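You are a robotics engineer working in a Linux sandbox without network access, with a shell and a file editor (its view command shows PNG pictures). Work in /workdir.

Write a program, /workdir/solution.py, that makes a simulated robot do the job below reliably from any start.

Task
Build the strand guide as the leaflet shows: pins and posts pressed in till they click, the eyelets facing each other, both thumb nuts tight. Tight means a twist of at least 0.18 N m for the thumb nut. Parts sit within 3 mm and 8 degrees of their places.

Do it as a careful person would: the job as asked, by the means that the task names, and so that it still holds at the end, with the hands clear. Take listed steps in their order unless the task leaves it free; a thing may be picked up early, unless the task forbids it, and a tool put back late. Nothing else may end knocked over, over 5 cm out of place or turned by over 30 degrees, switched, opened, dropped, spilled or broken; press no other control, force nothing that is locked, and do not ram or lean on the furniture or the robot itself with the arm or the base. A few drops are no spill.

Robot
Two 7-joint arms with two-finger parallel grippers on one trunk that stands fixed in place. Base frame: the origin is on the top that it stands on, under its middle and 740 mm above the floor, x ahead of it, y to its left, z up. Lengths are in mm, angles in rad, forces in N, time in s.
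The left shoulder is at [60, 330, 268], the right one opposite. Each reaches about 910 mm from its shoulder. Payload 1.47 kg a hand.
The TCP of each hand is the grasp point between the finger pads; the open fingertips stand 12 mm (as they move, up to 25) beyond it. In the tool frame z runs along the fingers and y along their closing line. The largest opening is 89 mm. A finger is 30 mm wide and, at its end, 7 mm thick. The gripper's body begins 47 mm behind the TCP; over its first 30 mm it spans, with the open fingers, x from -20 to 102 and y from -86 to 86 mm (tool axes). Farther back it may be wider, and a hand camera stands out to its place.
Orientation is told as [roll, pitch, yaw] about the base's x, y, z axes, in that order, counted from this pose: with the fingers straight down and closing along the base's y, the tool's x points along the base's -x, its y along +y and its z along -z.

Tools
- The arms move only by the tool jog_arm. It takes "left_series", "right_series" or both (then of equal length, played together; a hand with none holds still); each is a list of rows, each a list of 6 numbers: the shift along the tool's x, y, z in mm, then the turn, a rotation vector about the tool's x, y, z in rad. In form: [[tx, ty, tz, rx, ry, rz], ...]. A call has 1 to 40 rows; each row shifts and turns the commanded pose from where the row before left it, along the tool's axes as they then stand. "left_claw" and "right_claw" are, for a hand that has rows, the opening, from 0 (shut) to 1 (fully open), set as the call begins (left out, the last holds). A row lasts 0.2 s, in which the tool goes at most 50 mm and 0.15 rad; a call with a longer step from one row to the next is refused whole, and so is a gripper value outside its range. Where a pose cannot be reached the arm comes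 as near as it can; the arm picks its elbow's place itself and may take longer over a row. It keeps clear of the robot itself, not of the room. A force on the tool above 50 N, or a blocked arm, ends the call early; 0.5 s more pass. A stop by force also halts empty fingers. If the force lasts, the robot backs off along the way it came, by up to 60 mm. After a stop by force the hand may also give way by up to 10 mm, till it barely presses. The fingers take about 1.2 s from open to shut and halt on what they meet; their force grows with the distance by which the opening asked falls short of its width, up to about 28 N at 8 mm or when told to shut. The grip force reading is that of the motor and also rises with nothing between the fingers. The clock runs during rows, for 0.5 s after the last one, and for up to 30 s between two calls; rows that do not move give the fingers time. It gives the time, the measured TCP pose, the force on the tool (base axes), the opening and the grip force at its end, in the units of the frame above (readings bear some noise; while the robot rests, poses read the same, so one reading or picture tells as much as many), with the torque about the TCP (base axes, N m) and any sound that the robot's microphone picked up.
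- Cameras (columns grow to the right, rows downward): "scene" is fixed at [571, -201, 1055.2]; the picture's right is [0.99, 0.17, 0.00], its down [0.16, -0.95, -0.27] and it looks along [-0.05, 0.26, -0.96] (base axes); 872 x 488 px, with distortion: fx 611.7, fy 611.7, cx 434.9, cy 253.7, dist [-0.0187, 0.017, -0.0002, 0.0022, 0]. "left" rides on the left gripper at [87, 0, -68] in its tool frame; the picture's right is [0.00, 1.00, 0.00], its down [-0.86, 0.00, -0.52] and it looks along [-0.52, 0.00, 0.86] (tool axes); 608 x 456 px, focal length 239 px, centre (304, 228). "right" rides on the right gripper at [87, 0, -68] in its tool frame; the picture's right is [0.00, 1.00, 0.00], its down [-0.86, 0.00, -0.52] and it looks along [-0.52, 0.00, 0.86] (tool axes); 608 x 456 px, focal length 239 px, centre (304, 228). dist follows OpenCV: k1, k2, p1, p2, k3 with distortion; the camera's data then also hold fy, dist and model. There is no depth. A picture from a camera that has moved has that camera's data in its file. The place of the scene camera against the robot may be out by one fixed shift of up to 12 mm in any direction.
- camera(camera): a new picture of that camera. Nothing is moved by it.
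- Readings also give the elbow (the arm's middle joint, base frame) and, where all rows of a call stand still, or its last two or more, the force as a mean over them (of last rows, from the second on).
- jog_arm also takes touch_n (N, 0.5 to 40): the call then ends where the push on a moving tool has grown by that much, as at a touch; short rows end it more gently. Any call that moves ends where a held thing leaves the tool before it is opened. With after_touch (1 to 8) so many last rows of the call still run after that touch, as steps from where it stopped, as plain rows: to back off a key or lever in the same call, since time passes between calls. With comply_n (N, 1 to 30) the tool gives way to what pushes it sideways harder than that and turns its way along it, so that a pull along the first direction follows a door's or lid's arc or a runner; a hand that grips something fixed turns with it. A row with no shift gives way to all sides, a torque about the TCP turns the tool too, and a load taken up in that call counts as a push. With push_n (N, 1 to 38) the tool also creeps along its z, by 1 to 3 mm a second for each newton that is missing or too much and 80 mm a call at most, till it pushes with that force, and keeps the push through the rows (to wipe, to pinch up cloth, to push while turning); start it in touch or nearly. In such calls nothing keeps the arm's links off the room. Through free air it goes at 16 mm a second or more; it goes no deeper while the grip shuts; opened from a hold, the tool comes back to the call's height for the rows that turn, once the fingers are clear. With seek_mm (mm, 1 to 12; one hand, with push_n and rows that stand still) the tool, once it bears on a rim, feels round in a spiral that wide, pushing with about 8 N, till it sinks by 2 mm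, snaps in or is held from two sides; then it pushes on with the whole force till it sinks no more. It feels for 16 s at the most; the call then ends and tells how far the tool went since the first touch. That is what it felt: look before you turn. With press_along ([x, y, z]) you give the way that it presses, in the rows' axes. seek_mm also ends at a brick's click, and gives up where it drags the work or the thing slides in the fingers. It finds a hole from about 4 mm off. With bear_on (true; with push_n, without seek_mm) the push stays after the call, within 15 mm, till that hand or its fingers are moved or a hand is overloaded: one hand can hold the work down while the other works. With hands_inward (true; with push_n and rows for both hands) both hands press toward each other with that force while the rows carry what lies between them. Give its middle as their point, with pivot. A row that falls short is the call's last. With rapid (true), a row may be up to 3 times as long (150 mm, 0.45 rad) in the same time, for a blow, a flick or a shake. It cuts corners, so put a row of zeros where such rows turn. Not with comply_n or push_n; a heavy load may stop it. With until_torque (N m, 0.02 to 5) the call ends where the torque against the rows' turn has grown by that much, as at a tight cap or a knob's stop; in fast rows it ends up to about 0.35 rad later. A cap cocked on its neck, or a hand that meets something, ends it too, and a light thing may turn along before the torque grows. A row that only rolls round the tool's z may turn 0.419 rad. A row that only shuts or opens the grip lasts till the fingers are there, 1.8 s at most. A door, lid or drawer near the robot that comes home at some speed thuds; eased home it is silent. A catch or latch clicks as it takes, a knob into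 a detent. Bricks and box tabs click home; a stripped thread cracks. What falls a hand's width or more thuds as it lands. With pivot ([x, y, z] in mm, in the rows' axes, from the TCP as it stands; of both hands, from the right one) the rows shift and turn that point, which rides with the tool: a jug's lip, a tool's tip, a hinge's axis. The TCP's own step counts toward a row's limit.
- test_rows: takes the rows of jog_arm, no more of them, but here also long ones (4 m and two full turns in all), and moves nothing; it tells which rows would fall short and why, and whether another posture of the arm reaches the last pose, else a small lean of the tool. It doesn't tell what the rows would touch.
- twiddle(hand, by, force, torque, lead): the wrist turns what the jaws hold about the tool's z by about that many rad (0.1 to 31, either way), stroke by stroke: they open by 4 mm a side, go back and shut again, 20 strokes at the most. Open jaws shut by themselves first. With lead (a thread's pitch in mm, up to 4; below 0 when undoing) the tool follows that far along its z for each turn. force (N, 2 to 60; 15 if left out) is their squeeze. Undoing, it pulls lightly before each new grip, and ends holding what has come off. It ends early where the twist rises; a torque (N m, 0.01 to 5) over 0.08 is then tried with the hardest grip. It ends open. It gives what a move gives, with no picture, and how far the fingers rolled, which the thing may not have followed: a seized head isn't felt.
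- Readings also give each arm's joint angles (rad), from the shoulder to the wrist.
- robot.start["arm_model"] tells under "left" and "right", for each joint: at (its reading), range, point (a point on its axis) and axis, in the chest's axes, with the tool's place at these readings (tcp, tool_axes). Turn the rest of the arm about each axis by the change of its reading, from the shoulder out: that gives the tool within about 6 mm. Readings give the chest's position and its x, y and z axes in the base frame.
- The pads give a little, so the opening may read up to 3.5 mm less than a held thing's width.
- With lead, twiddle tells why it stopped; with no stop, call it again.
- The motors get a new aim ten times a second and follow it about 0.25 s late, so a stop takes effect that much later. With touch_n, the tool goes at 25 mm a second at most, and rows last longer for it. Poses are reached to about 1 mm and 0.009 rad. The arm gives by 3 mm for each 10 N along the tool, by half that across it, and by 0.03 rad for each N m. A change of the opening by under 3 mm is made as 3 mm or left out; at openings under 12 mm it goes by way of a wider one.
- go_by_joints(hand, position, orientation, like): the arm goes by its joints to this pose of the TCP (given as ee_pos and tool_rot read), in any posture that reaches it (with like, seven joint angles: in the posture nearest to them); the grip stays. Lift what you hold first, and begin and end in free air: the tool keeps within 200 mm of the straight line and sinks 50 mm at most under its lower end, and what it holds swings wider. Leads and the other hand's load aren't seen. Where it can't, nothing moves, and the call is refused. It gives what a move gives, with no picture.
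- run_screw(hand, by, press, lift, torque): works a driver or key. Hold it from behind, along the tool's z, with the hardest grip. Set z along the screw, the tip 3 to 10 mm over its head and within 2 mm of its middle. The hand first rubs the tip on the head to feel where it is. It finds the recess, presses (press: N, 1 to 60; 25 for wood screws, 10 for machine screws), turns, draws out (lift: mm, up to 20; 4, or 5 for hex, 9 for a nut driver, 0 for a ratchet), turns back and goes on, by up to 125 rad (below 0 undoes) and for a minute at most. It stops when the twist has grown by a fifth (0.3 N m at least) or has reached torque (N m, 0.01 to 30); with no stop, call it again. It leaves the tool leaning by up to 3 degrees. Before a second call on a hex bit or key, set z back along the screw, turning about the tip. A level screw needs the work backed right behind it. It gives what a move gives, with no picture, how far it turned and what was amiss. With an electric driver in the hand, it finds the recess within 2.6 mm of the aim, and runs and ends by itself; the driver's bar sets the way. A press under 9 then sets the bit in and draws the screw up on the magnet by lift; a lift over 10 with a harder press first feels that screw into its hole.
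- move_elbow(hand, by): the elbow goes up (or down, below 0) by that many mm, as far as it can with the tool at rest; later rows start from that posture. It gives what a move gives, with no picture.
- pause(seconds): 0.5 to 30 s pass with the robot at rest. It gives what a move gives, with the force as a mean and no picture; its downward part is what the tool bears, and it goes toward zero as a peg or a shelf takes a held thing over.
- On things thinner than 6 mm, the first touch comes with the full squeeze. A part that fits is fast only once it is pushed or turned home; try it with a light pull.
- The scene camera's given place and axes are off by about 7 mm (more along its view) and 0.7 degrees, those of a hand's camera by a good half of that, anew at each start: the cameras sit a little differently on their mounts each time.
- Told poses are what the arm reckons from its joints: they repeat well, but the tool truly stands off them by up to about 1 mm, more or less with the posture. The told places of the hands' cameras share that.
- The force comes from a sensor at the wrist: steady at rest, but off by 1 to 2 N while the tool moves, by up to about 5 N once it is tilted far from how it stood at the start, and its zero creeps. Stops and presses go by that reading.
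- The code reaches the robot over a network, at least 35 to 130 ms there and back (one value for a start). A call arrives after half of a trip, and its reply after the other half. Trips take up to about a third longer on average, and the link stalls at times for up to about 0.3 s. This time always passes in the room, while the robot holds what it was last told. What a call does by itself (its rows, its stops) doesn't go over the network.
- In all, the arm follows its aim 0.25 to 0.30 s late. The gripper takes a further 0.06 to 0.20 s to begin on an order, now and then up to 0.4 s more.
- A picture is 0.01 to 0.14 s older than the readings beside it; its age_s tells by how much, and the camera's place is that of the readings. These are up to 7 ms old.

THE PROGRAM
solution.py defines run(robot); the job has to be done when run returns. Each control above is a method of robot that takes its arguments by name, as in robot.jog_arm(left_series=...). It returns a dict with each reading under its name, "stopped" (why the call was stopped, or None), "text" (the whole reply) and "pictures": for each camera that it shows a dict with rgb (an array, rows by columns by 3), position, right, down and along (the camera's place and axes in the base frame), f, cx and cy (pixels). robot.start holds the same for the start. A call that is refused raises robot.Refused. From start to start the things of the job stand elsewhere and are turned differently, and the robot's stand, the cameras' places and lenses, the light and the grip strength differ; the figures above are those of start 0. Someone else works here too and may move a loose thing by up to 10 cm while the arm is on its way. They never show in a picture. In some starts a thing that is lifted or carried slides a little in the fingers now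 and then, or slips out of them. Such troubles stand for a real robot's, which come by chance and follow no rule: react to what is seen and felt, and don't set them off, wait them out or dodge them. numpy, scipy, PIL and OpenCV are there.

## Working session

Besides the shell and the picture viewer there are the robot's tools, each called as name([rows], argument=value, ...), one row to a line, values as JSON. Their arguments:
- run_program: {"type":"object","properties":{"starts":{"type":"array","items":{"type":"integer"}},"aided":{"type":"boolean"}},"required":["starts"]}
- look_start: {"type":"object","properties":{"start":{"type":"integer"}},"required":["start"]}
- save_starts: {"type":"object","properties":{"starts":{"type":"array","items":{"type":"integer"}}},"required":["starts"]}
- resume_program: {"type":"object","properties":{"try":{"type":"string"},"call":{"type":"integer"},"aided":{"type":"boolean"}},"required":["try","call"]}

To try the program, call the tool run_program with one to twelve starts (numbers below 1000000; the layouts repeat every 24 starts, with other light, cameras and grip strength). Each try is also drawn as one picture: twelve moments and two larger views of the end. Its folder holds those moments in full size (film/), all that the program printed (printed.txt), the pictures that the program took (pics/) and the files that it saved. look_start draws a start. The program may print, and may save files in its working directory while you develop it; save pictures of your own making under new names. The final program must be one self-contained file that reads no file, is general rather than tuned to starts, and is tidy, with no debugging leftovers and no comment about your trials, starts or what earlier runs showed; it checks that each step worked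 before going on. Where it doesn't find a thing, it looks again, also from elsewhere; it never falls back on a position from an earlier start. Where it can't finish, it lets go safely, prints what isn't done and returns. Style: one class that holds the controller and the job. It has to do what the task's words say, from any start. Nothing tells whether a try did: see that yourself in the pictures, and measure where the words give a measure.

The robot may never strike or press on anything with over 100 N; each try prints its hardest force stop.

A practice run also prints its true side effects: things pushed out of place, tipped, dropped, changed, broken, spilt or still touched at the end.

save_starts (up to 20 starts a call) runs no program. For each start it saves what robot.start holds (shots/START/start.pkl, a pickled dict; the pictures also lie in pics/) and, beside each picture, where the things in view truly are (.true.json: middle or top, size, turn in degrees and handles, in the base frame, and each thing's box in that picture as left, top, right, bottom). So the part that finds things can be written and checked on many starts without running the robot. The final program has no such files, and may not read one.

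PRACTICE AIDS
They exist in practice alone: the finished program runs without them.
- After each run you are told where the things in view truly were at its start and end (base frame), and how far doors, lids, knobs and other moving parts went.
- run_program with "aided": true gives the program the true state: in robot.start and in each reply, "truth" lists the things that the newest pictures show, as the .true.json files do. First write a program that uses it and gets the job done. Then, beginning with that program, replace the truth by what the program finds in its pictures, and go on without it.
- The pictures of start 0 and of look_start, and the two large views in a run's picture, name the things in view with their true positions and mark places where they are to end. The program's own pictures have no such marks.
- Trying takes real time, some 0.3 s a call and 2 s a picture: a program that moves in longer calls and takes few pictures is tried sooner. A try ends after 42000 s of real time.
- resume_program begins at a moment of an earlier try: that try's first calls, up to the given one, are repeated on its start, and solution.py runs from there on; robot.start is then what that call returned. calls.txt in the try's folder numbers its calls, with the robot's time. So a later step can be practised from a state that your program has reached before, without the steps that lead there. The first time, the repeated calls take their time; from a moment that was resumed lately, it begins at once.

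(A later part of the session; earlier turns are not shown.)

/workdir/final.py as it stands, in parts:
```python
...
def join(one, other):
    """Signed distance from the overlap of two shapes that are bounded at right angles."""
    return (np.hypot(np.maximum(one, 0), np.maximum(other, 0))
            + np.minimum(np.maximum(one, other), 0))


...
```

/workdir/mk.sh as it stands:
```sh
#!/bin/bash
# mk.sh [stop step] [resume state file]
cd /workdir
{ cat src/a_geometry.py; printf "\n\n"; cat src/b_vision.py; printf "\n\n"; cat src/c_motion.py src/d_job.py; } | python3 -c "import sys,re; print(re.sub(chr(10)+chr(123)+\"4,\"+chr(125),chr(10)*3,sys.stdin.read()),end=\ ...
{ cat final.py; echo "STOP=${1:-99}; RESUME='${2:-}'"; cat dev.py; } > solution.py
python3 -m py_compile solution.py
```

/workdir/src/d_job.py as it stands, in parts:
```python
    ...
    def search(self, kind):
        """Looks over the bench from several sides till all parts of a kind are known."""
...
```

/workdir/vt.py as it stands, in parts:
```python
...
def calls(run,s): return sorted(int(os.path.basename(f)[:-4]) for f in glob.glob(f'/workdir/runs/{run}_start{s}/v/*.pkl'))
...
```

run_program(starts=[248,16,21], aided=true)

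```text
start 248: the program ran to its end; ended at 414 s after 295 calls; force stops 1, the hardest at 50 N; side effects: none; picture: runs/043_start248/film.png
truly, at the start (base frame, mm): strand guide base middle [433.0, -115.0, 29.0], turned 72.0 degrees; grooved roller middle [587.0, -509.0, 11.0], turned 89.0 degrees; grooved roller middle [588.0, -429.0, 11.0], turned 89.0 degrees; grooved roller middle [589.0, -349.0, 11.0], turned 89.0 degrees; grooved roller middle [512.0, -468.0, 11.0], turned 89.0 degrees; grooved roller middle [514.0, -388.0, 11.0], turned 89.0 degrees; spacer sleeve middle [604.0, 197.0, 15.0], turned 103.0 degrees; spacer sleeve middle [589.0, 259.0, 15.0], turned 103.0 degrees; roller guard middle [448.0, 193.0, 33.0], turned 103.0 degrees; axle pin middle [421.0, -526.0, 25.0], turned 89.0 degrees; axle pin middle [422.0, -476.0, 25.0], turned 89.0 degrees; axle pin middle [423.0, -426.0, 25.0], turned 89.0 degrees; axle pin middle [424.0, -376.0, 25.0], turned 89.0 degrees; axle pin middle [425.0, -326.0, 25.0], turned 89.0 degrees; eyelet post middle [542.0, 179.0, 22.0], turned 103.0 degrees; thumb nut middle [609.0, 133.0, 12.0], turned 103.0 degrees
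truly, at the end (base frame, mm): strand guide base middle [433.0, -115.0, 29.0], turned 72.0 degrees; grooved roller middle [587.0, -509.0, 11.0], turned 89.0 degrees; grooved roller middle [588.0, -429.0, 11.0], turned 89.0 degrees; grooved roller middle [589.0, -349.0, 11.0], turned 89.0 degrees; grooved roller middle [512.0, -468.0, 11.0], turned 89.0 degrees; grooved roller middle [513.0, -388.0, 11.0], turned 89.0 degrees; spacer sleeve middle [604.0, 197.0, 15.0], turned 103.0 degrees; spacer sleeve middle [589.0, 259.0, 15.0], turned 103.0 degrees; roller guard middle [448.0, 193.0, 33.0], turned 103.0 degrees; axle pin middle [431.0, -177.0, 28.0], turned -60.0 degrees; axle pin middle [449.0, -120.0, 28.0], turned -128.0 degrees; axle pin middle [467.0, -63.0, 28.0], turned -120.0 degrees; axle pin middle [409.0, -138.0, 28.0], turned -60.0 degrees; axle pin middle [427.0, -81.0, 28.0], turned -159.0 degrees; eyelet post middle [542.0, 179.0, 22.0], turned 103.0 degrees; thumb nut middle [609.0, 133.0, 12.0], turned 103.0 degrees
Setback: the pin has left the fingers.
Stopped: dev stop. Not done: roller, roller, roller, roller, roller, post, post, sleeve, sleeve, guard, nut, nut.
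t=414 calls=295

start 16: the program ran to its end; ended at 362 s after 276 calls; force stops 0; side effects: none; picture: runs/043_start16/film.png
truly, at the start (base frame, mm): strand guide base middle [456.0, 134.0, 29.0], turned 36.0 degrees; grooved roller middle [269.0, -296.0, 11.0], turned 34.0 degrees; grooved roller middle [335.0, -252.0, 11.0], turned 34.0 degrees; grooved roller middle [401.0, -207.0, 11.0], turned 34.0 degrees; grooved roller middle [260.0, -212.0, 11.0], turned 34.0 degrees; grooved roller middle [326.0, -167.0, 11.0], turned 34.0 degrees; spacer sleeve middle [767.0, 197.0, 15.0], turned 34.0 degrees; spacer sleeve middle [820.0, 233.0, 15.0], turned 34.0 degrees; roller guard middle [708.0, 342.0, 33.0], turned 34.0 degrees; axle pin middle [160.0, -170.0, 25.0], turned 34.0 degrees; axle pin middle [202.0, -143.0, 25.0], turned 34.0 degrees; axle pin middle [243.0, -115.0, 25.0], turned 34.0 degrees; axle pin middle [285.0, -87.0, 25.0], turned 34.0 degrees; axle pin middle [326.0, -59.0, 25.0], turned 34.0 degrees; eyelet post middle [729.0, 249.0, 22.0], turned 34.0 degrees; thumb nut middle [710.0, 170.0, 12.0], turned 34.0 degrees
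truly, at the end (base frame, mm): strand guide base middle [456.0, 134.0, 29.0], turned 36.0 degrees; grooved roller middle [269.0, -296.0, 11.0], turned 34.0 degrees; grooved roller middle [335.0, -252.0, 11.0], turned 34.0 degrees; grooved roller middle [401.0, -207.0, 11.0], turned 34.0 degrees; grooved roller middle [260.0, -212.0, 11.0], turned 34.0 degrees; grooved roller middle [326.0, -167.0, 11.0], turned 34.0 degrees; spacer sleeve middle [767.0, 197.0, 15.0], turned 34.0 degrees; spacer sleeve middle [820.0, 233.0, 15.0], turned 34.0 degrees; roller guard middle [708.0, 342.0, 33.0], turned 34.0 degrees; axle pin middle [417.0, 85.0, 28.0], turned -10.0 degrees; axle pin middle [466.0, 120.0, 28.0], turned -60.0 degrees; axle pin middle [513.0, 155.0, 29.0], turned -10.0 degrees; axle pin middle [422.0, 130.0, 28.0], turned 64.0 degrees; axle pin middle [470.0, 164.0, 28.0], turned 30.0 degrees; eyelet post middle [729.0, 249.0, 22.0], turned 34.0 degrees; thumb nut middle [710.0, 170.0, 12.0], turned 34.0 degrees
Stopped: dev stop. Not done: roller, roller, roller, roller, roller, post, post, sleeve, sleeve, guard, nut, nut.
t=362 calls=276

start 21: the program ran to its end; ended at 417 s after 293 calls; force stops 0; side effects: none; picture: runs/043_start21/film.png
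truly, at the start (base frame, mm): strand guide base middle [366.0, 107.0, 29.0], turned 62.0 degrees; grooved roller middle [212.0, -267.0, 11.0], turned 48.0 degrees; grooved roller middle [265.0, -207.0, 11.0], turned 48.0 degrees; grooved roller middle [319.0, -148.0, 11.0], turned 48.0 degrees; grooved roller middle [183.0, -187.0, 11.0], turned 48.0 degrees; grooved roller middle [236.0, -127.0, 11.0], turned 48.0 degrees; spacer sleeve middle [691.0, 169.0, 15.0], turned 37.0 degrees; spacer sleeve middle [743.0, 207.0, 15.0], turned 37.0 degrees; roller guard middle [625.0, 311.0, 33.0], turned 37.0 degrees; axle pin middle [76.0, -171.0, 25.0], turned 48.0 degrees; axle pin middle [109.0, -134.0, 25.0], turned 48.0 degrees; axle pin middle [143.0, -97.0, 25.0], turned 48.0 degrees; axle pin middle [176.0, -60.0, 25.0], turned 48.0 degrees; axle pin middle [209.0, -22.0, 25.0], turned 48.0 degrees; eyelet post middle [650.0, 219.0, 22.0], turned 37.0 degrees; thumb nut middle [635.0, 139.0, 12.0], turned 37.0 degrees
truly, at the end (base frame, mm): strand guide base middle [366.0, 107.0, 29.0], turned 62.0 degrees; grooved roller middle [212.0, -267.0, 11.0], turned 48.0 degrees; grooved roller middle [265.0, -207.0, 11.0], turned 48.0 degrees; grooved roller middle [319.0, -148.0, 11.0], turned 48.0 degrees; grooved roller middle [183.0, -187.0, 11.0], turned 48.0 degrees; grooved roller middle [236.0, -127.0, 11.0], turned 48.0 degrees; spacer sleeve middle [691.0, 169.0, 15.0], turned 37.0 degrees; spacer sleeve middle [743.0, 207.0, 15.0], turned 37.0 degrees; roller guard middle [625.0, 311.0, 33.0], turned 37.0 degrees; axle pin middle [352.0, 47.0, 28.0], turned -10.0 degrees; axle pin middle [381.0, 99.0, 28.0], turned -38.0 degrees; axle pin middle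 [409.0, 152.0, 28.0], turned -49.0 degrees; axle pin middle [337.0, 89.0, 28.0], turned 110.0 degrees; axle pin middle [365.0, 142.0, 28.0], turned 73.0 degrees; eyelet post middle [650.0, 219.0, 22.0], turned 37.0 degrees; thumb nut middle [635.0, 139.0, 12.0], turned 37.0 degrees
Stopped: dev stop. Not done: roller, roller, roller, roller, roller, post, post, sleeve, sleeve, guard, nut, nut.
t=418 calls=293
```

```bash
cd /workdir; python3 - <<'EOF'
import glob,re
for f in sorted(glob.glob('runs/043*/log.txt')):
    L=open(f).read().split('\n')
    for i,l in enumerate(L):
        if 'snap' in l and not l.startswith('#'):
            k=i-1
            while 'touch' not in L[k] and k>i-45:k-=1
            print(f[5:17],'steps',i-k,re.search(r'F\[(.*?)\]',L[i-1]).group(1),'STOP' if 'stopped' in l else '')
EOF
./mk.sh; python3 - <<'EOF'
import re
L=[l.split() for l in open('/workdir/runs/040_start249/calls.txt')]
print(' '.join('%s:%s'%(l[0],l[3][:3]) for l in L[660:800] if l[3]!='jog_arm'))
EOF
```

```text
043_start16/ steps 13  0.2  0.5 23.9 
043_start16/ steps 8 -0.7  0.4 16.7 
043_start16/ steps 13 -1.2  1.  24.  
043_start16/ steps 7  1.1  0.1 13.9 
043_start16/ steps 7  0.9  0.2 14.7 
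043_start21/ steps 10 -0.1 -0.6 21.3 
043_start21/ steps 8 -0.6  0.5 17.9 
043_start21/ steps 10  0.4  0.8 19.1 
043_start21/ steps 15  0.2 -0.7 22.3 
043_start21/ steps 6 -0.1  0.5 13.9 
043_start248 steps 6  0.9  0.2 13.6 
043_start248 steps 6  1.   0.8 13.9 
043_start248 steps 11 -0.6  0.7 24.6 STOP
043_start248 steps 7  1.3  1.  11.4 
043_start248 steps 7  1.1  0.9 17.8 
662:go_ 663:pau 665:cam 669:twi 671:twi 673:twi 675:twi 677:twi 679:twi 681:twi 683:twi 685:twi 687:twi 689:twi 691:twi 693:twi 695:twi 697:twi 699:twi 701:twi 703:twi 705:twi 707:twi 709:twi 711:twi 713:twi 715:twi 717:twi 719:twi 721:twi 723:twi 725:twi 727:twi 729:twi 731:twi 733:twi 735:twi 737:twi 739:twi 741:twi 743:twi 745:twi 747:twi 749:twi 751:twi 753:twi 755:twi 757:twi 759:twi 761:twi 763:twi 765:twi 767:twi 769:twi 771:twi 773:twi 775:twi 777:twi 779:twi 781:twi 783:twi 785:twi 787:twi 789:twi 791:twi 793:twi 795:twi 797:twi 799:twi
```

run_program(starts=[249], aided=true)

```text
start 249: the program ran to its end; ended at 1626 s after 788 calls; force stops 1, the hardest at 50 N; side effects: none; picture: runs/044_start249/film.png
truly, at the start (base frame, mm): strand guide base middle [416.0, 125.0, 29.0], turned 48.0 degrees; grooved roller middle [276.0, -268.0, 11.0], turned 48.0 degrees; grooved roller middle [329.0, -208.0, 11.0], turned 48.0 degrees; grooved roller middle [382.0, -148.0, 11.0], turned 48.0 degrees; grooved roller middle [246.0, -189.0, 11.0], turned 48.0 degrees; grooved roller middle [299.0, -129.0, 11.0], turned 48.0 degrees; spacer sleeve middle [767.0, 209.0, 15.0], turned 48.0 degrees; spacer sleeve middle [810.0, 257.0, 15.0], turned 48.0 degrees; roller guard middle [675.0, 336.0, 33.0], turned 48.0 degrees; axle pin middle [139.0, -174.0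, 25.0], turned 48.0 degrees; axle pin middle [172.0, -136.0, 25.0], turned 48.0 degrees; axle pin middle [205.0, -99.0, 25.0], turned 48.0 degrees; axle pin middle [239.0, -61.0, 25.0], turned 48.0 degrees; axle pin middle [272.0, -24.0, 25.0], turned 48.0 degrees; eyelet post middle [717.0, 251.0, 22.0], turned 48.0 degrees; thumb nut middle [717.0, 169.0, 12.0], turned 48.0 degrees
truly, at the end (base frame, mm): strand guide base middle [413.0, 125.0, 29.0], turned 47.0 degrees; grooved roller middle [384.0, 70.0, 31.0], turned 96.0 degrees; grooved roller middle [466.0, 158.0, 31.0], turned 77.0 degrees; grooved roller middle [421.0, 158.0, 31.0], turned -125.0 degrees; grooved roller middle [425.0, 114.0, 31.0], turned -174.0 degrees; grooved roller middle [380.0, 114.0, 31.0], turned -114.0 degrees; spacer sleeve middle [441.0, 202.0, 29.0], turned 145.0 degrees; spacer sleeve middle [338.0, 93.0, 29.0], turned 95.0 degrees; roller guard middle [412.0, 126.0, 52.0], turned 47.0 degrees; axle pin middle [384.0, 70.0, 28.0], turned 5.0 degrees; axle pin middle [425.0, 114.0, 28.0], turned -45.0 degrees; axle pin middle [466.0, 157.0, 28.0], turned 165.0 degrees; axle pin middle [380.0, 114.0, 28.0], turned -124.0 degrees; axle pin middle [421.0, 158.0, 28.0], turned -164.0 degrees; eyelet post middle [485.0, 202.0, 25.0], turned 47.0 degrees; thumb nut middle [441.0, 201.0, 53.0], turned -84.0 degrees
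Setback: the nut has left the fingers.
The strand guide is built.
t=1626 calls=788
```

```bash
cd /workdir; cp final.py solution.py; awk '/==== step 14/,/==== step 15/' runs/044_start249/log.txt | cut -c1-190; grep -c twidd runs/044_start249/log.txt; grep twidd runs/044_start249/log.txt | tail -6 | cut -c1-330; grep -n "torque" runs/044_start249/log.txt | cut -c1-300 | head
```

```text
# ==== step 14 guard (0, 0) after call 474
# plan guard(676.0 334.0 20.0 48.1° f0.61) left False cost 3.3 lean -0.20 head 8 set
475 668s jog_a l {'claw': 0.45} [335.2  91.9 129.9] F[-0.5  0.1 -0.5] w40.0   
476 669s go_by l  [351.4  75.9 223.9] F[-0.1  0.4 -0.2] w40.0 [0.75, -0.44, 0.08, 2.56, -0.34, 0.81, 1.89]  
477 672s go_by l  [684.4 342.9 285.2] F[-0.2  0.  -0.5] w40.0 [-0.03, 0.49, -0.0, 1.22, 0.03, 1.37, 0.1]  
478 673s go_by l  [668.5 342.7 129.7] F[-0.6  0.1 -1.1] w40.0 [-0.03, 0.74, -0.0, 1.23, 0.03, 1.37, 0.1]  
479 674s pause l  [668.7 342.6 130. ] F[ 0.1  0.  -0.3] w40.0   
480 675s jog_a l  [668.5 342.3  98.4] F[-0.3  0.1 -0.3] w40.0   
481 camera left
482 676s jog_a l  [669.2 342.7  86.3] F[-0.2  0.1 -0.3] w40.0   
483 678s jog_a l {'touch': 8} [670.  342.5  71.3] F[ 0.1  0.3 -0.4] w40.0 [-0.02, 0.81, -0.0, 1.29, 0.02, 1.24, 0.09]  
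484 679s jog_a l {'touch': 8} [669.9 342.3  56.4] F[-0.2  0.2 -0.5] w40.0 [-0.02, 0.83, -0.0, 1.3, 0.02, 1.21, 0.09]  
485 681s jog_a l {'claw': 0.0} [669.9 342.3  56.4] F[-0.4  0.   0.2] w20.1   
486 682s jog_a l  [669.5 342.5  58.4] F[ 0.   0.2 -2.3] w20.1   
487 685s jog_a l  [715.3 303.8  59.1] F[-0.2  0.5 -1.1] w20.1   
488 687s jog_a l  [715.9 303.6 130. ] F[-0.4  0.  -1.5] w20.1   
489 689s go_by l  [405.7 133.7 129.7] F[-0.3  0.  -1.8] w20.1 [0.4, 0.02, 0.06, 2.3, 0.13, 0.99, 0.51]  
490 690s pause l  [405.7 133.8 129.9] F[-0.1  0.  -1.3] w20.1   
491 camera left
# base True base(412.4 125.0 0.0 46.9° f0.36) true-est [ 0.6 -0.   0. ] tilt 0 yaw 47.0
492 692s jog_a l  [405.2 133.1 106.5] F[-0.1  0.1 -1.2] w20.1   
493 camera left
# base True base(412.3 124.7 0.0 46.9° f0.36) true-est [0.7 0.3 0. ] tilt 0 yaw 47.0
494 693s jog_a l  [405.3 133.2  99.6] F[ 0.   0.1 -1.2] w20.1   
# load guard(412.1 124.7 70.1 46.8° f0.61) true-est [ 0.4 -0.   0.4] tilt 3 yaw 46.0
# feed level 76.4
495 695s jog_a l {'touch': 4} [405.4 133.   90.1] F[-0.1  0.  -1.3] w20.1  stopped in row 8 (left hand): F changed by as much as was asked 
496 696s jog_a l  [405.7 132.7  89.6] F[-0.8 -1.8  2. ] w20.1   
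497 697s jog_a l  [404.2 133.   86. ] F[-0.7  0.8 -0.3] w20.1   
498 699s jog_a l {'touch': 4} [405.4 132.7  76.1] F[-0.2  0.2  0.3] w20.1  stopped in row 8 (left hand): F changed by as much as was asked 
499 700s jog_a l  [405.6 132.6  76. ] F[-1.8  0.8  4.4] w20.1   
500 701s jog_a l  [405.6 132.6  76. ] F[-1.3  0.6  8.1] w20.1   
501 702s jog_a l  [405.6 132.5  75.9] F[-2.2  1.1 10.4] w20.1   
502 703s jog_a l  [405.5 132.6  76. ] F[-0.7  0.2  0.5] w20.1   
503 705s jog_a l {'claw': 0.38} [405.5 132.7  76. ] F[-0.2 -0.1 -0.3] w34.0   
504 706s jog_a l  [405.7 132.6 129.9] F[ 0.  -0.1 -0.5] w34.0   
505 camera left
# base True base(412.2 125.1 0.0 46.9° f0.36) true-est [ 0.8 -0.1  0. ] tilt 0 yaw 47.0
# confirm guard(412.2 125.1 40.0 46.9° f0.61) true-est [ 1.3 -0.5 -0.5] tilt 2 yaw 46.0 
# ==== step 15 nut (75, 32) after call 505
76
730 1370s twidd r {'by': 0.52} [440.6 202.3  77.4] F[0.8 0.4 0. ] w40.8   fingers rolled: 0.524 | strokes: 1
732 1377s twidd r {'by': 0.52} [440.7 201.7  76.8] F[ 1.3  0.3 -0.1] w40.8   fingers rolled: 0.524 | strokes: 1
734 1392s twidd r {'by': 0.52} [440.4 203.   77.2] F[0.9 0.3 0.3] w39.6  the twist at the wrist rose to the torque asked for fingers rolled: 0.105 | strokes: 2
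772 1494s twidd l {'by': 15.0} [338.1  92.5  79.2] F[-0.9  0.8 -0.2] w40.8   fingers rolled: 14.992 | strokes: 6
774 1551s twidd l {'by': 15.0} [337.7  92.3  76. ] F[-0.9  0.7 -0.3] w40.8   fingers rolled: 14.992 | strokes: 6
776 1609s twidd l {'by': 15.0} [337.2  92.4  75. ] F[-1.   0.8 -0.3] w40.8  the twist at the wrist rose to the torque asked for fingers rolled: 9.477 | strokes: 7
872:734 1392s twidd r {'by': 0.52} [440.4 203.   77.2] F[0.9 0.3 0.3] w39.6  the twist at the wrist rose to the torque asked for fingers rolled: 0.105 | strokes: 2
923:776 1609s twidd l {'by': 15.0} [337.2  92.4  75. ] F[-1.   0.8 -0.3] w40.8  the twist at the wrist rose to the torque asked for fingers rolled: 9.477 | strokes: 7
```

```bash
cd /workdir; python3 - <<'EOF'
import cv2,numpy as np,glob,re
L=[l.split() for l in open('runs/040_start249/calls.txt')]
cams=[int(l[0]) for l in L if l[3]=='camera']
P=sorted([f for f in glob.glob('runs/040_start249/pics/*.png') if not f.split('/')[-1].startswith('000')],key=lambda f:int(f.split('/')[-1].split('_')[0]))
print(len(cams),len(P))
sel=[(c,p) for c,p in zip(cams,P) if 470<c<625]
print([(c,p.split('/')[-1]) for c,p in sel])
ims=[]
for c,p in sel[1:13]:
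    im=cv2.imread(p); cv2.putText(im,str(c),(5,25),0,0.8,(0,255,255),2); ims.append(cv2.resize(im,None,fx=.75,fy=.75))
while len(ims)%4: ims.append(ims[0]*0)
cv2.imwrite('tmp/o.png',np.vstack([np.hstack(ims[i:i+4]) for i in range(0,len(ims),4)]))
EOF
```

```text
98 98
[(478, '526_left.png'), (480, '528_left.png'), (492, '540_left.png'), (499, '547_left.png'), (511, '560_left.png'), (513, '562_left.png'), (530, '579_left.png'), (533, '582_left.png'), (535, '584_left.png'), (555, '605_left.png'), (558, '608_left.png'), (560, '610_left.png'), (588, '639_left.png'), (591, '642_left.png'), (595, '646_left.png'), (600, '651_left.png'), (605, '657_left.png'), (612, '664_left.png'), (622, '674_left.png'), (624, '676_left.png')]
```

View /workdir/tmp/o.png

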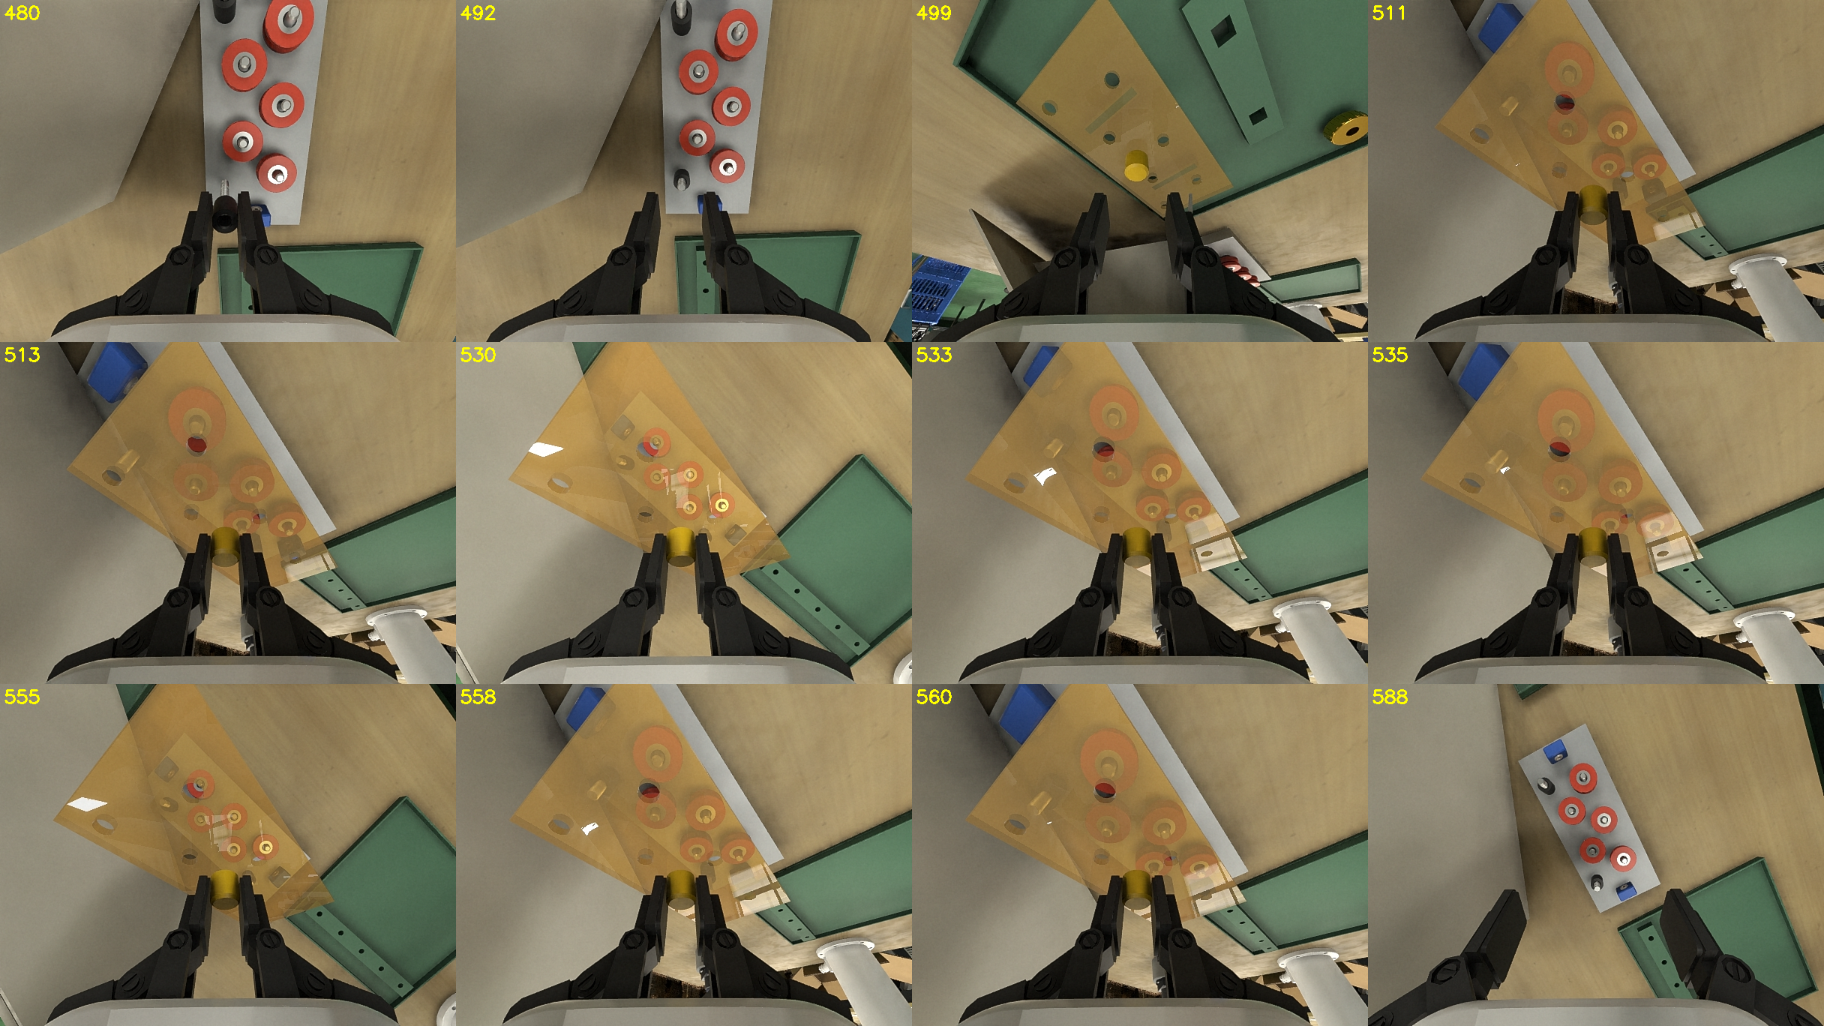

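```bash
cd /workdir; ./mk.sh; cp final.py solution.py; cp -r src src_045; awk 'length>100' solution.py | wc -l; diff final_039.py solution.py
```

```text
0
1733a1734
>             cost += sum(3 * np.cos(yaw_of(part.pose @ poses) - yaw) ** 8 for _, yaw in self.tried)
1745c1746,1748
<         self.press(hand, zero, 42, pose[2, 3] - 3)
---
>         for most in (23, 32, 41):
>             self.press(hand, zero, most, pose[2, 3] - 3)
>             self.rock(hand)
1747a1751
>         self.tried = [] if part.fast else self.tried + [(hand, yaw_of(pose))]
1753a1758,1764
> 
>     def rock(self, hand):
>         """Sways the pressing hand round its line, which frees a part cocked in its socket."""
>         line = self.aim[hand]
>         for aside in [*3 * DIRECTIONS[::6], 0 * UP]:
>             if not self.clicked:
>                 self.move(hand, frame(*aside) @ line)
```

run_program(starts=[252,253,254,255])

```text
start 252: the program ran to its end; ended at 1193 s after 594 calls; force stops 0; side effects: none; picture: runs/045_start252/film.png
truly, at the start (base frame, mm): strand guide base middle [432.0, 155.0, 29.0], turned 49.0 degrees; grooved roller middle [263.0, -270.0, 11.0], turned 38.0 degrees; grooved roller middle [326.0, -221.0, 11.0], turned 38.0 degrees; grooved roller middle [389.0, -171.0, 11.0], turned 38.0 degrees; grooved roller middle [248.0, -186.0, 11.0], turned 38.0 degrees; grooved roller middle [311.0, -137.0, 11.0], turned 38.0 degrees; spacer sleeve middle [774.0, 214.0, 15.0], turned 46.0 degrees; spacer sleeve middle [819.0, 260.0, 15.0], turned 46.0 degrees; roller guard middle [688.0, 344.0, 33.0], turned 46.0 degrees; axle pin middle [146.0, -153.0, 25.0], turned 38.0 degrees; axle pin middle [185.0, -122.0, 25.0], turned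 38.0 degrees; axle pin middle [224.0, -91.0, 25.0], turned 38.0 degrees; axle pin middle [264.0, -60.0, 25.0], turned 38.0 degrees; axle pin middle [303.0, -29.0, 25.0], turned 38.0 degrees; eyelet post middle [726.0, 258.0, 22.0], turned 46.0 degrees; thumb nut middle [723.0, 176.0, 12.0], turned 46.0 degrees
truly, at the end (base frame, mm): strand guide base middle [428.0, 153.0, 29.0], turned 49.0 degrees; grooved roller middle [401.0, 97.0, 31.0], turned -22.0 degrees; grooved roller middle [440.0, 142.0, 31.0], turned -132.0 degrees; grooved roller middle [395.0, 141.0, 32.0], turned -72.0 degrees; grooved roller middle [479.0, 188.0, 31.0], turned -152.0 degrees; grooved roller middle [435.0, 186.0, 31.0], turned 28.0 degrees; spacer sleeve middle [452.0, 230.0, 29.0], turned -55.0 degrees; spacer sleeve middle [354.0, 117.0, 29.0], turned -35.0 degrees; roller guard middle [427.0, 155.0, 52.0], turned 49.0 degrees; axle pin middle [401.0, 97.0, 28.0], turned 119.0 degrees; axle pin middle [440.0, 142.0, 28.0], turned -52.0 degrees; axle pin middle [479.0, 187.0, 28.0], turned -165.0 degrees; axle pin middle [396.0, 141.0, 29.0], turned -95.0 degrees; axle pin middle [435.0, 186.0, 28.0], turned 156.0 degrees; eyelet post middle [497.0, 233.0, 25.0], turned -131.0 degrees; thumb nut middle [453.0, 230.0, 53.0], turned -172.0 degrees
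The strand guide is built.

start 253: the program ran to its end; ended at 1335 s after 742 calls; force stops 0; side effects: none; picture: runs/045_start253/film.png
truly, at the start (base frame, mm): strand guide base middle [446.0, 162.0, 29.0], turned 45.0 degrees; grooved roller middle [271.0, -292.0, 11.0], turned 33.0 degrees; grooved roller middle [338.0, -248.0, 11.0], turned 33.0 degrees; grooved roller middle [405.0, -204.0, 11.0], turned 33.0 degrees; grooved roller middle [263.0, -208.0, 11.0], turned 33.0 degrees; grooved roller middle [330.0, -164.0, 11.0], turned 33.0 degrees; spacer sleeve middle [787.0, 215.0, 15.0], turned 54.0 degrees; spacer sleeve middle [825.0, 267.0, 15.0], turned 54.0 degrees; roller guard middle [682.0, 331.0, 33.0], turned 54.0 degrees; axle pin middle [164.0, -166.0, 25.0], turned 33.0 degrees; axle pin middle [205.0, -138.0, 25.0], turned 33.0 degrees; axle pin middle [247.0, -111.0, 25.0], turned 33.0 degrees; axle pin middle [289.0, -83.0, 25.0], turned 33.0 degrees; axle pin middle [331.0, -56.0, 25.0], turned 33.0 degrees; eyelet post middle [733.0, 251.0, 22.0], turned 54.0 degrees; thumb nut middle [742.0, 170.0, 12.0], turned 54.0 degrees
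truly, at the end (base frame, mm): strand guide base middle [445.0, 164.0, 29.0], turned 45.0 degrees; grooved roller middle [414.0, 110.0, 31.0], turned 89.0 degrees; grooved roller middle [457.0, 152.0, 31.0], turned -131.0 degrees; grooved roller middle [412.0, 154.0, 31.0], turned -111.0 degrees; grooved roller middle [499.0, 195.0, 31.0], turned -150.0 degrees; grooved roller middle [455.0, 196.0, 31.0], turned 28.0 degrees; spacer sleeve middle [475.0, 240.0, 29.0], turned -21.0 degrees; spacer sleeve middle [370.0, 133.0, 29.0], turned -41.0 degrees; roller guard middle [444.0, 166.0, 52.0], turned 45.0 degrees; axle pin middle [414.0, 109.0, 28.0], turned -161.0 degrees; axle pin middle [457.0, 152.0, 28.0], turned -50.0 degrees; axle pin middle [499.0, 195.0, 28.0], turned -147.0 degrees; axle pin middle [412.0, 154.0, 28.0], turned -130.0 degrees; axle pin middle [454.0, 197.0, 28.0], turned 149.0 degrees; eyelet post middle [519.0, 239.0, 25.0], turned -135.0 degrees; thumb nut middle [475.0, 239.0, 53.0], turned 147.0 degrees
Setback: the pin has left the fingers.
Setback: the nut has left the fingers.
The strand guide is built.

start 254: the program ran to its end; ended at 1834 s after 904 calls; force stops 0; side effects: none; picture: runs/045_start254/film.png
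truly, at the start (base frame, mm): strand guide base middle [422.0, 122.0, 29.0], turned 45.0 degrees; grooved roller middle [269.0, -287.0, 11.0], turned 33.0 degrees; grooved roller middle [336.0, -244.0, 11.0], turned 33.0 degrees; grooved roller middle [403.0, -201.0, 11.0], turned 33.0 degrees; grooved roller middle [262.0, -203.0, 11.0], turned 33.0 degrees; grooved roller middle [329.0, -159.0, 11.0], turned 33.0 degrees; spacer sleeve middle [762.0, 197.0, 15.0], turned 40.0 degrees; spacer sleeve middle [812.0, 238.0, 15.0], turned 39.0 degrees; roller guard middle [689.0, 337.0, 33.0], turned 39.0 degrees; axle pin middle [162.0, -159.0, 25.0], turned 33.0 degrees; axle pin middle [204.0, -132.0, 25.0], turned 33.0 degrees; axle pin middle [247.0, -105.0, 25.0], turned 33.0 degrees; axle pin middle [289.0, -78.0, 25.0], turned 33.0 degrees; axle pin middle [331.0, -51.0, 25.0], turned 33.0 degrees; eyelet post middle [721.0, 244.0, 22.0], turned 42.0 degrees; thumb nut middle [708.0, 164.0, 12.0], turned 40.0 degrees
truly, at the end (base frame, mm): strand guide base middle [421.0, 124.0, 29.0], turned 44.0 degrees; grooved roller middle [389.0, 70.0, 31.0], turned -44.0 degrees; grooved roller middle [432.0, 112.0, 31.0], turned -34.0 degrees; grooved roller middle [387.0, 115.0, 31.0], turned -33.0 degrees; grooved roller middle [475.0, 153.0, 32.0], turned -24.0 degrees; grooved roller middle [431.0, 157.0, 31.0], turned -91.0 degrees; spacer sleeve middle [453.0, 199.0, 29.0], turned -176.0 degrees; spacer sleeve middle [344.0, 95.0, 29.0], turned -114.0 degrees; roller guard middle [419.0, 125.0, 52.0], turned 44.0 degrees; axle pin middle [389.0, 70.0, 28.0], turned -73.0 degrees; axle pin middle [432.0, 112.0, 28.0], turned -46.0 degrees; axle pin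 middle [475.0, 153.0, 29.0], turned -144.0 degrees; axle pin middle [388.0, 115.0, 28.0], turned -74.0 degrees; axle pin middle [431.0, 157.0, 28.0], turned 156.0 degrees; eyelet post middle [497.0, 197.0, 25.0], turned -135.0 degrees; thumb nut middle [453.0, 199.0, 53.0], turned 145.0 degrees
Setback: the sleeve is not where it was.
The strand guide is built.

start 255: the program ran to its end; ended at 1059 s after 554 calls; force stops 0; side effects: none; picture: runs/045_start255/film.png
truly, at the start (base frame, mm): strand guide base middle [429.0, 94.0, 29.0], turned 97.0 degrees; grooved roller middle [612.0, -314.0, 11.0], turned 85.0 degrees; grooved roller middle [619.0, -234.0, 11.0], turned 85.0 degrees; grooved roller middle [626.0, -154.0, 11.0], turned 85.0 degrees; grooved roller middle [541.0, -267.0, 11.0], turned 85.0 degrees; grooved roller middle [548.0, -188.0, 11.0], turned 85.0 degrees; spacer sleeve middle [634.0, 384.0, 15.0], turned 99.0 degrees; spacer sleeve middle [624.0, 447.0, 15.0], turned 99.0 degrees; roller guard middle [478.0, 392.0, 33.0], turned 99.0 degrees; axle pin middle [446.0, -319.0, 25.0], turned 85.0 degrees; axle pin middle [450.0, -270.0, 25.0], turned 85.0 degrees; axle pin middle [455.0, -220.0, 25.0], turned 85.0 degrees; axle pin middle [459.0, -170.0, 25.0], turned 85.0 degrees; axle pin middle [463.0, -120.0, 25.0], turned 85.0 degrees; eyelet post middle [570.0, 371.0, 22.0], turned 99.0 degrees; thumb nut middle [634.0, 320.0, 12.0], turned 99.0 degrees
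truly, at the end (base frame, mm): strand guide base middle [428.0, 92.0, 29.0], turned 97.0 degrees; grooved roller middle [451.0, 34.0, 31.0], turned -138.0 degrees; grooved roller middle [444.0, 94.0, 31.0], turned 12.0 degrees; grooved roller middle [414.0, 60.0, 31.0], turned -119.0 degrees; grooved roller middle [437.0, 154.0, 31.0], turned 132.0 degrees; grooved roller middle [407.0, 120.0, 31.0], turned -139.0 degrees; spacer sleeve middle [388.0, 162.0, 29.0], turned -145.0 degrees; spacer sleeve middle [404.0, 13.0, 29.0], turned -75.0 degrees; roller guard middle [425.0, 92.0, 52.0], turned 96.0 degrees; axle pin middle [451.0, 34.0, 28.0], turned -69.0 degrees; axle pin middle [444.0, 94.0, 28.0], turned -139.0 degrees; axle pin middle [415.0, 60.0, 28.0], turned -119.0 degrees; eyelet post middle [415.0, 197.0, 25.0], turned -84.0 degrees; thumb nut middle [387.0, 163.0, 53.0], turned 174.0 degrees; eyelet post middle [440.0, -14.0, 25.0], turned 95.0 degrees; thumb nut middle [404.0, 14.0, 53.0], turned -106.0 degrees
The strand guide is built.
```

```bash
cd /workdir; cmp final.py solution.py && echo same; ls runs/045_start252/film; ls runs/045_start252/pics | tail -4
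```

```text
same
00_0s.png
01_39s.png
02_90s.png
03_113s.png
04_179s.png
05_272s.png
06_377s.png
07_519s.png
08_713s.png
09_855s.png
10_1053s.png
11_1193s.png
628_left.json
628_left.png
642_left.json
642_left.png
```

run_program(starts=[256,257,258])

```text
start 256: the program ran to its end; ended at 1140 s after 630 calls; force stops 1, the hardest at 50 N; side effects: none; picture: runs/046_start256/film.png
truly, at the start (base frame, mm): strand guide base middle [456.0, 134.0, 29.0], turned 36.0 degrees; grooved roller middle [269.0, -296.0, 11.0], turned 34.0 degrees; grooved roller middle [335.0, -252.0, 11.0], turned 34.0 degrees; grooved roller middle [401.0, -207.0, 11.0], turned 34.0 degrees; grooved roller middle [260.0, -212.0, 11.0], turned 34.0 degrees; grooved roller middle [326.0, -167.0, 11.0], turned 34.0 degrees; spacer sleeve middle [767.0, 197.0, 15.0], turned 34.0 degrees; spacer sleeve middle [820.0, 233.0, 15.0], turned 34.0 degrees; roller guard middle [708.0, 342.0, 33.0], turned 34.0 degrees; axle pin middle [160.0, -170.0, 25.0], turned 34.0 degrees; axle pin middle [202.0, -143.0, 25.0], turned 34.0 degrees; axle pin middle [243.0, -115.0, 25.0], turned 34.0 degrees; axle pin middle [285.0, -87.0, 25.0], turned 34.0 degrees; axle pin middle [326.0, -59.0, 25.0], turned 34.0 degrees; eyelet post middle [729.0, 249.0, 22.0], turned 34.0 degrees; thumb nut middle [710.0, 170.0, 12.0], turned 34.0 degrees
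truly, at the end (base frame, mm): strand guide base middle [453.0, 136.0, 29.0], turned 35.0 degrees; grooved roller middle [413.0, 88.0, 31.0], turned -22.0 degrees; grooved roller middle [463.0, 123.0, 31.0], turned -142.0 degrees; grooved roller middle [419.0, 133.0, 31.0], turned 78.0 degrees; grooved roller middle [512.0, 157.0, 31.0], turned -162.0 degrees; grooved roller middle [469.0, 167.0, 31.0], turned 48.0 degrees; spacer sleeve middle [497.0, 205.0, 29.0], turned -41.0 degrees; spacer sleeve middle [373.0, 120.0, 29.0], turned -62.0 degrees; roller guard middle [452.0, 138.0, 52.0], turned 35.0 degrees; axle pin middle [413.0, 89.0, 28.0], turned -11.0 degrees; axle pin middle [463.0, 123.0, 28.0], turned -59.0 degrees; axle pin middle [512.0, 157.0, 28.0], turned -11.0 degrees; axle pin middle [419.0, 133.0, 28.0], turned 60.0 degrees; axle pin middle [469.0, 167.0, 28.0], turned 28.0 degrees; eyelet post middle [541.0, 197.0, 25.0], turned -146.0 degrees; thumb nut middle [497.0, 205.0, 53.0], turned 171.0 degrees
Setback: the base is not seen well enough to gauge the camera.
The strand guide is built.

start 257: the program ran to its end; ended at 1206 s after 685 calls; force stops 0; side effects: none; picture: runs/046_start257/film.png
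truly, at the start (base frame, mm): strand guide base middle [435.0, 125.0, 29.0], turned 49.0 degrees; grooved roller middle [257.0, -276.0, 11.0], turned 36.0 degrees; grooved roller middle [322.0, -229.0, 11.0], turned 36.0 degrees; grooved roller middle [387.0, -182.0, 11.0], turned 36.0 degrees; grooved roller middle [246.0, -191.0, 11.0], turned 36.0 degrees; grooved roller middle [311.0, -145.0, 11.0], turned 36.0 degrees; spacer sleeve middle [788.0, 214.0, 15.0], turned 58.0 degrees; spacer sleeve middle [822.0, 268.0, 15.0], turned 58.0 degrees; roller guard middle [676.0, 323.0, 33.0], turned 58.0 degrees; axle pin middle [145.0, -153.0, 25.0], turned 36.0 degrees; axle pin middle [185.0, -124.0, 25.0], turned 36.0 degrees; axle pin middle [226.0, -95.0, 25.0], turned 36.0 degrees; axle pin middle [266.0, -66.0, 25.0], turned 36.0 degrees; axle pin middle [307.0, -37.0, 25.0], turned 36.0 degrees; eyelet post middle [731.0, 246.0, 22.0], turned 58.0 degrees; thumb nut middle [746.0, 166.0, 12.0], turned 58.0 degrees
truly, at the end (base frame, mm): strand guide base middle [431.0, 129.0, 29.0], turned 48.0 degrees; grooved roller middle [404.0, 74.0, 31.0], turned 51.0 degrees; grooved roller middle [443.0, 118.0, 31.0], turned -139.0 degrees; grooved roller middle [399.0, 118.0, 31.0], turned -48.0 degrees; grooved roller middle [484.0, 163.0, 31.0], turned -157.0 degrees; grooved roller middle [439.0, 162.0, 31.0], turned -106.0 degrees; spacer sleeve middle [458.0, 207.0, 29.0], turned -24.0 degrees; spacer sleeve middle [357.0, 95.0, 29.0], turned -23.0 degrees; roller guard middle [430.0, 131.0, 52.0], turned 48.0 degrees; axle pin middle [403.0, 73.0, 28.0], turned 115.0 degrees; axle pin middle [443.0, 118.0, 28.0], turned -57.0 degrees; axle pin middle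 [483.0, 163.0, 28.0], turned -166.0 degrees; axle pin middle [399.0, 118.0, 28.0], turned -81.0 degrees; axle pin middle [439.0, 162.0, 28.0], turned 154.0 degrees; eyelet post middle [502.0, 208.0, 25.0], turned 48.0 degrees; thumb nut middle [457.0, 206.0, 53.0], turned 5.0 degrees
Setback: the roller has left the fingers.
Setback: the roller is not where it was.
The strand guide is built.

start 258: the program ran to its end; ended at 1164 s after 639 calls; force stops 0; side effects: none; picture: runs/046_start258/film.png
truly, at the start (base frame, mm): strand guide base middle [376.0, 150.0, 29.0], turned 44.0 degrees; grooved roller middle [208.0, -260.0, 11.0], turned 47.0 degrees; grooved roller middle [263.0, -202.0, 11.0], turned 47.0 degrees; grooved roller middle [317.0, -143.0, 11.0], turned 47.0 degrees; grooved roller middle [181.0, -180.0, 11.0], turned 47.0 degrees; grooved roller middle [235.0, -121.0, 11.0], turned 47.0 degrees; spacer sleeve middle [701.0, 191.0, 15.0], turned 41.0 degrees; spacer sleeve middle [749.0, 233.0, 15.0], turned 41.0 degrees; roller guard middle [625.0, 327.0, 33.0], turned 41.0 degrees; axle pin middle [74.0, -163.0, 25.0], turned 47.0 degrees; axle pin middle [108.0, -126.0, 25.0], turned 47.0 degrees; axle pin middle [142.0, -89.0, 25.0], turned 47.0 degrees; axle pin middle [176.0, -53.0, 25.0], turned 47.0 degrees; axle pin middle [210.0, -16.0, 25.0], turned 47.0 degrees; eyelet post middle [656.0, 238.0, 22.0], turned 41.0 degrees; thumb nut middle [647.0, 157.0, 12.0], turned 41.0 degrees
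truly, at the end (base frame, mm): strand guide base middle [375.0, 150.0, 29.0], turned 44.0 degrees; grooved roller middle [343.0, 97.0, 31.0], turned -90.0 degrees; grooved roller middle [430.0, 180.0, 31.0], turned -9.0 degrees; grooved roller middle [385.0, 183.0, 31.0], turned 31.0 degrees; grooved roller middle [386.0, 138.0, 31.0], turned 11.0 degrees; grooved roller middle [342.0, 141.0, 31.0], turned 20.0 degrees; spacer sleeve middle [407.0, 225.0, 29.0], turned 135.0 degrees; spacer sleeve middle [299.0, 121.0, 29.0], turned -75.0 degrees; roller guard middle [375.0, 151.0, 52.0], turned 44.0 degrees; axle pin middle [343.0, 96.0, 28.0], turned -9.0 degrees; axle pin middle [387.0, 138.0, 28.0], turned -59.0 degrees; axle pin middle [430.0, 179.0, 28.0], turned -68.0 degrees; axle pin middle [342.0, 141.0, 28.0], turned -10.0 degrees; axle pin middle [385.0, 182.0, 28.0], turned 10.0 degrees; eyelet post middle [452.0, 223.0, 25.0], turned -136.0 degrees; thumb nut middle [407.0, 225.0, 53.0], turned 121.0 degrees
Setback: the hand cannot get over its place.
The strand guide is built.
```

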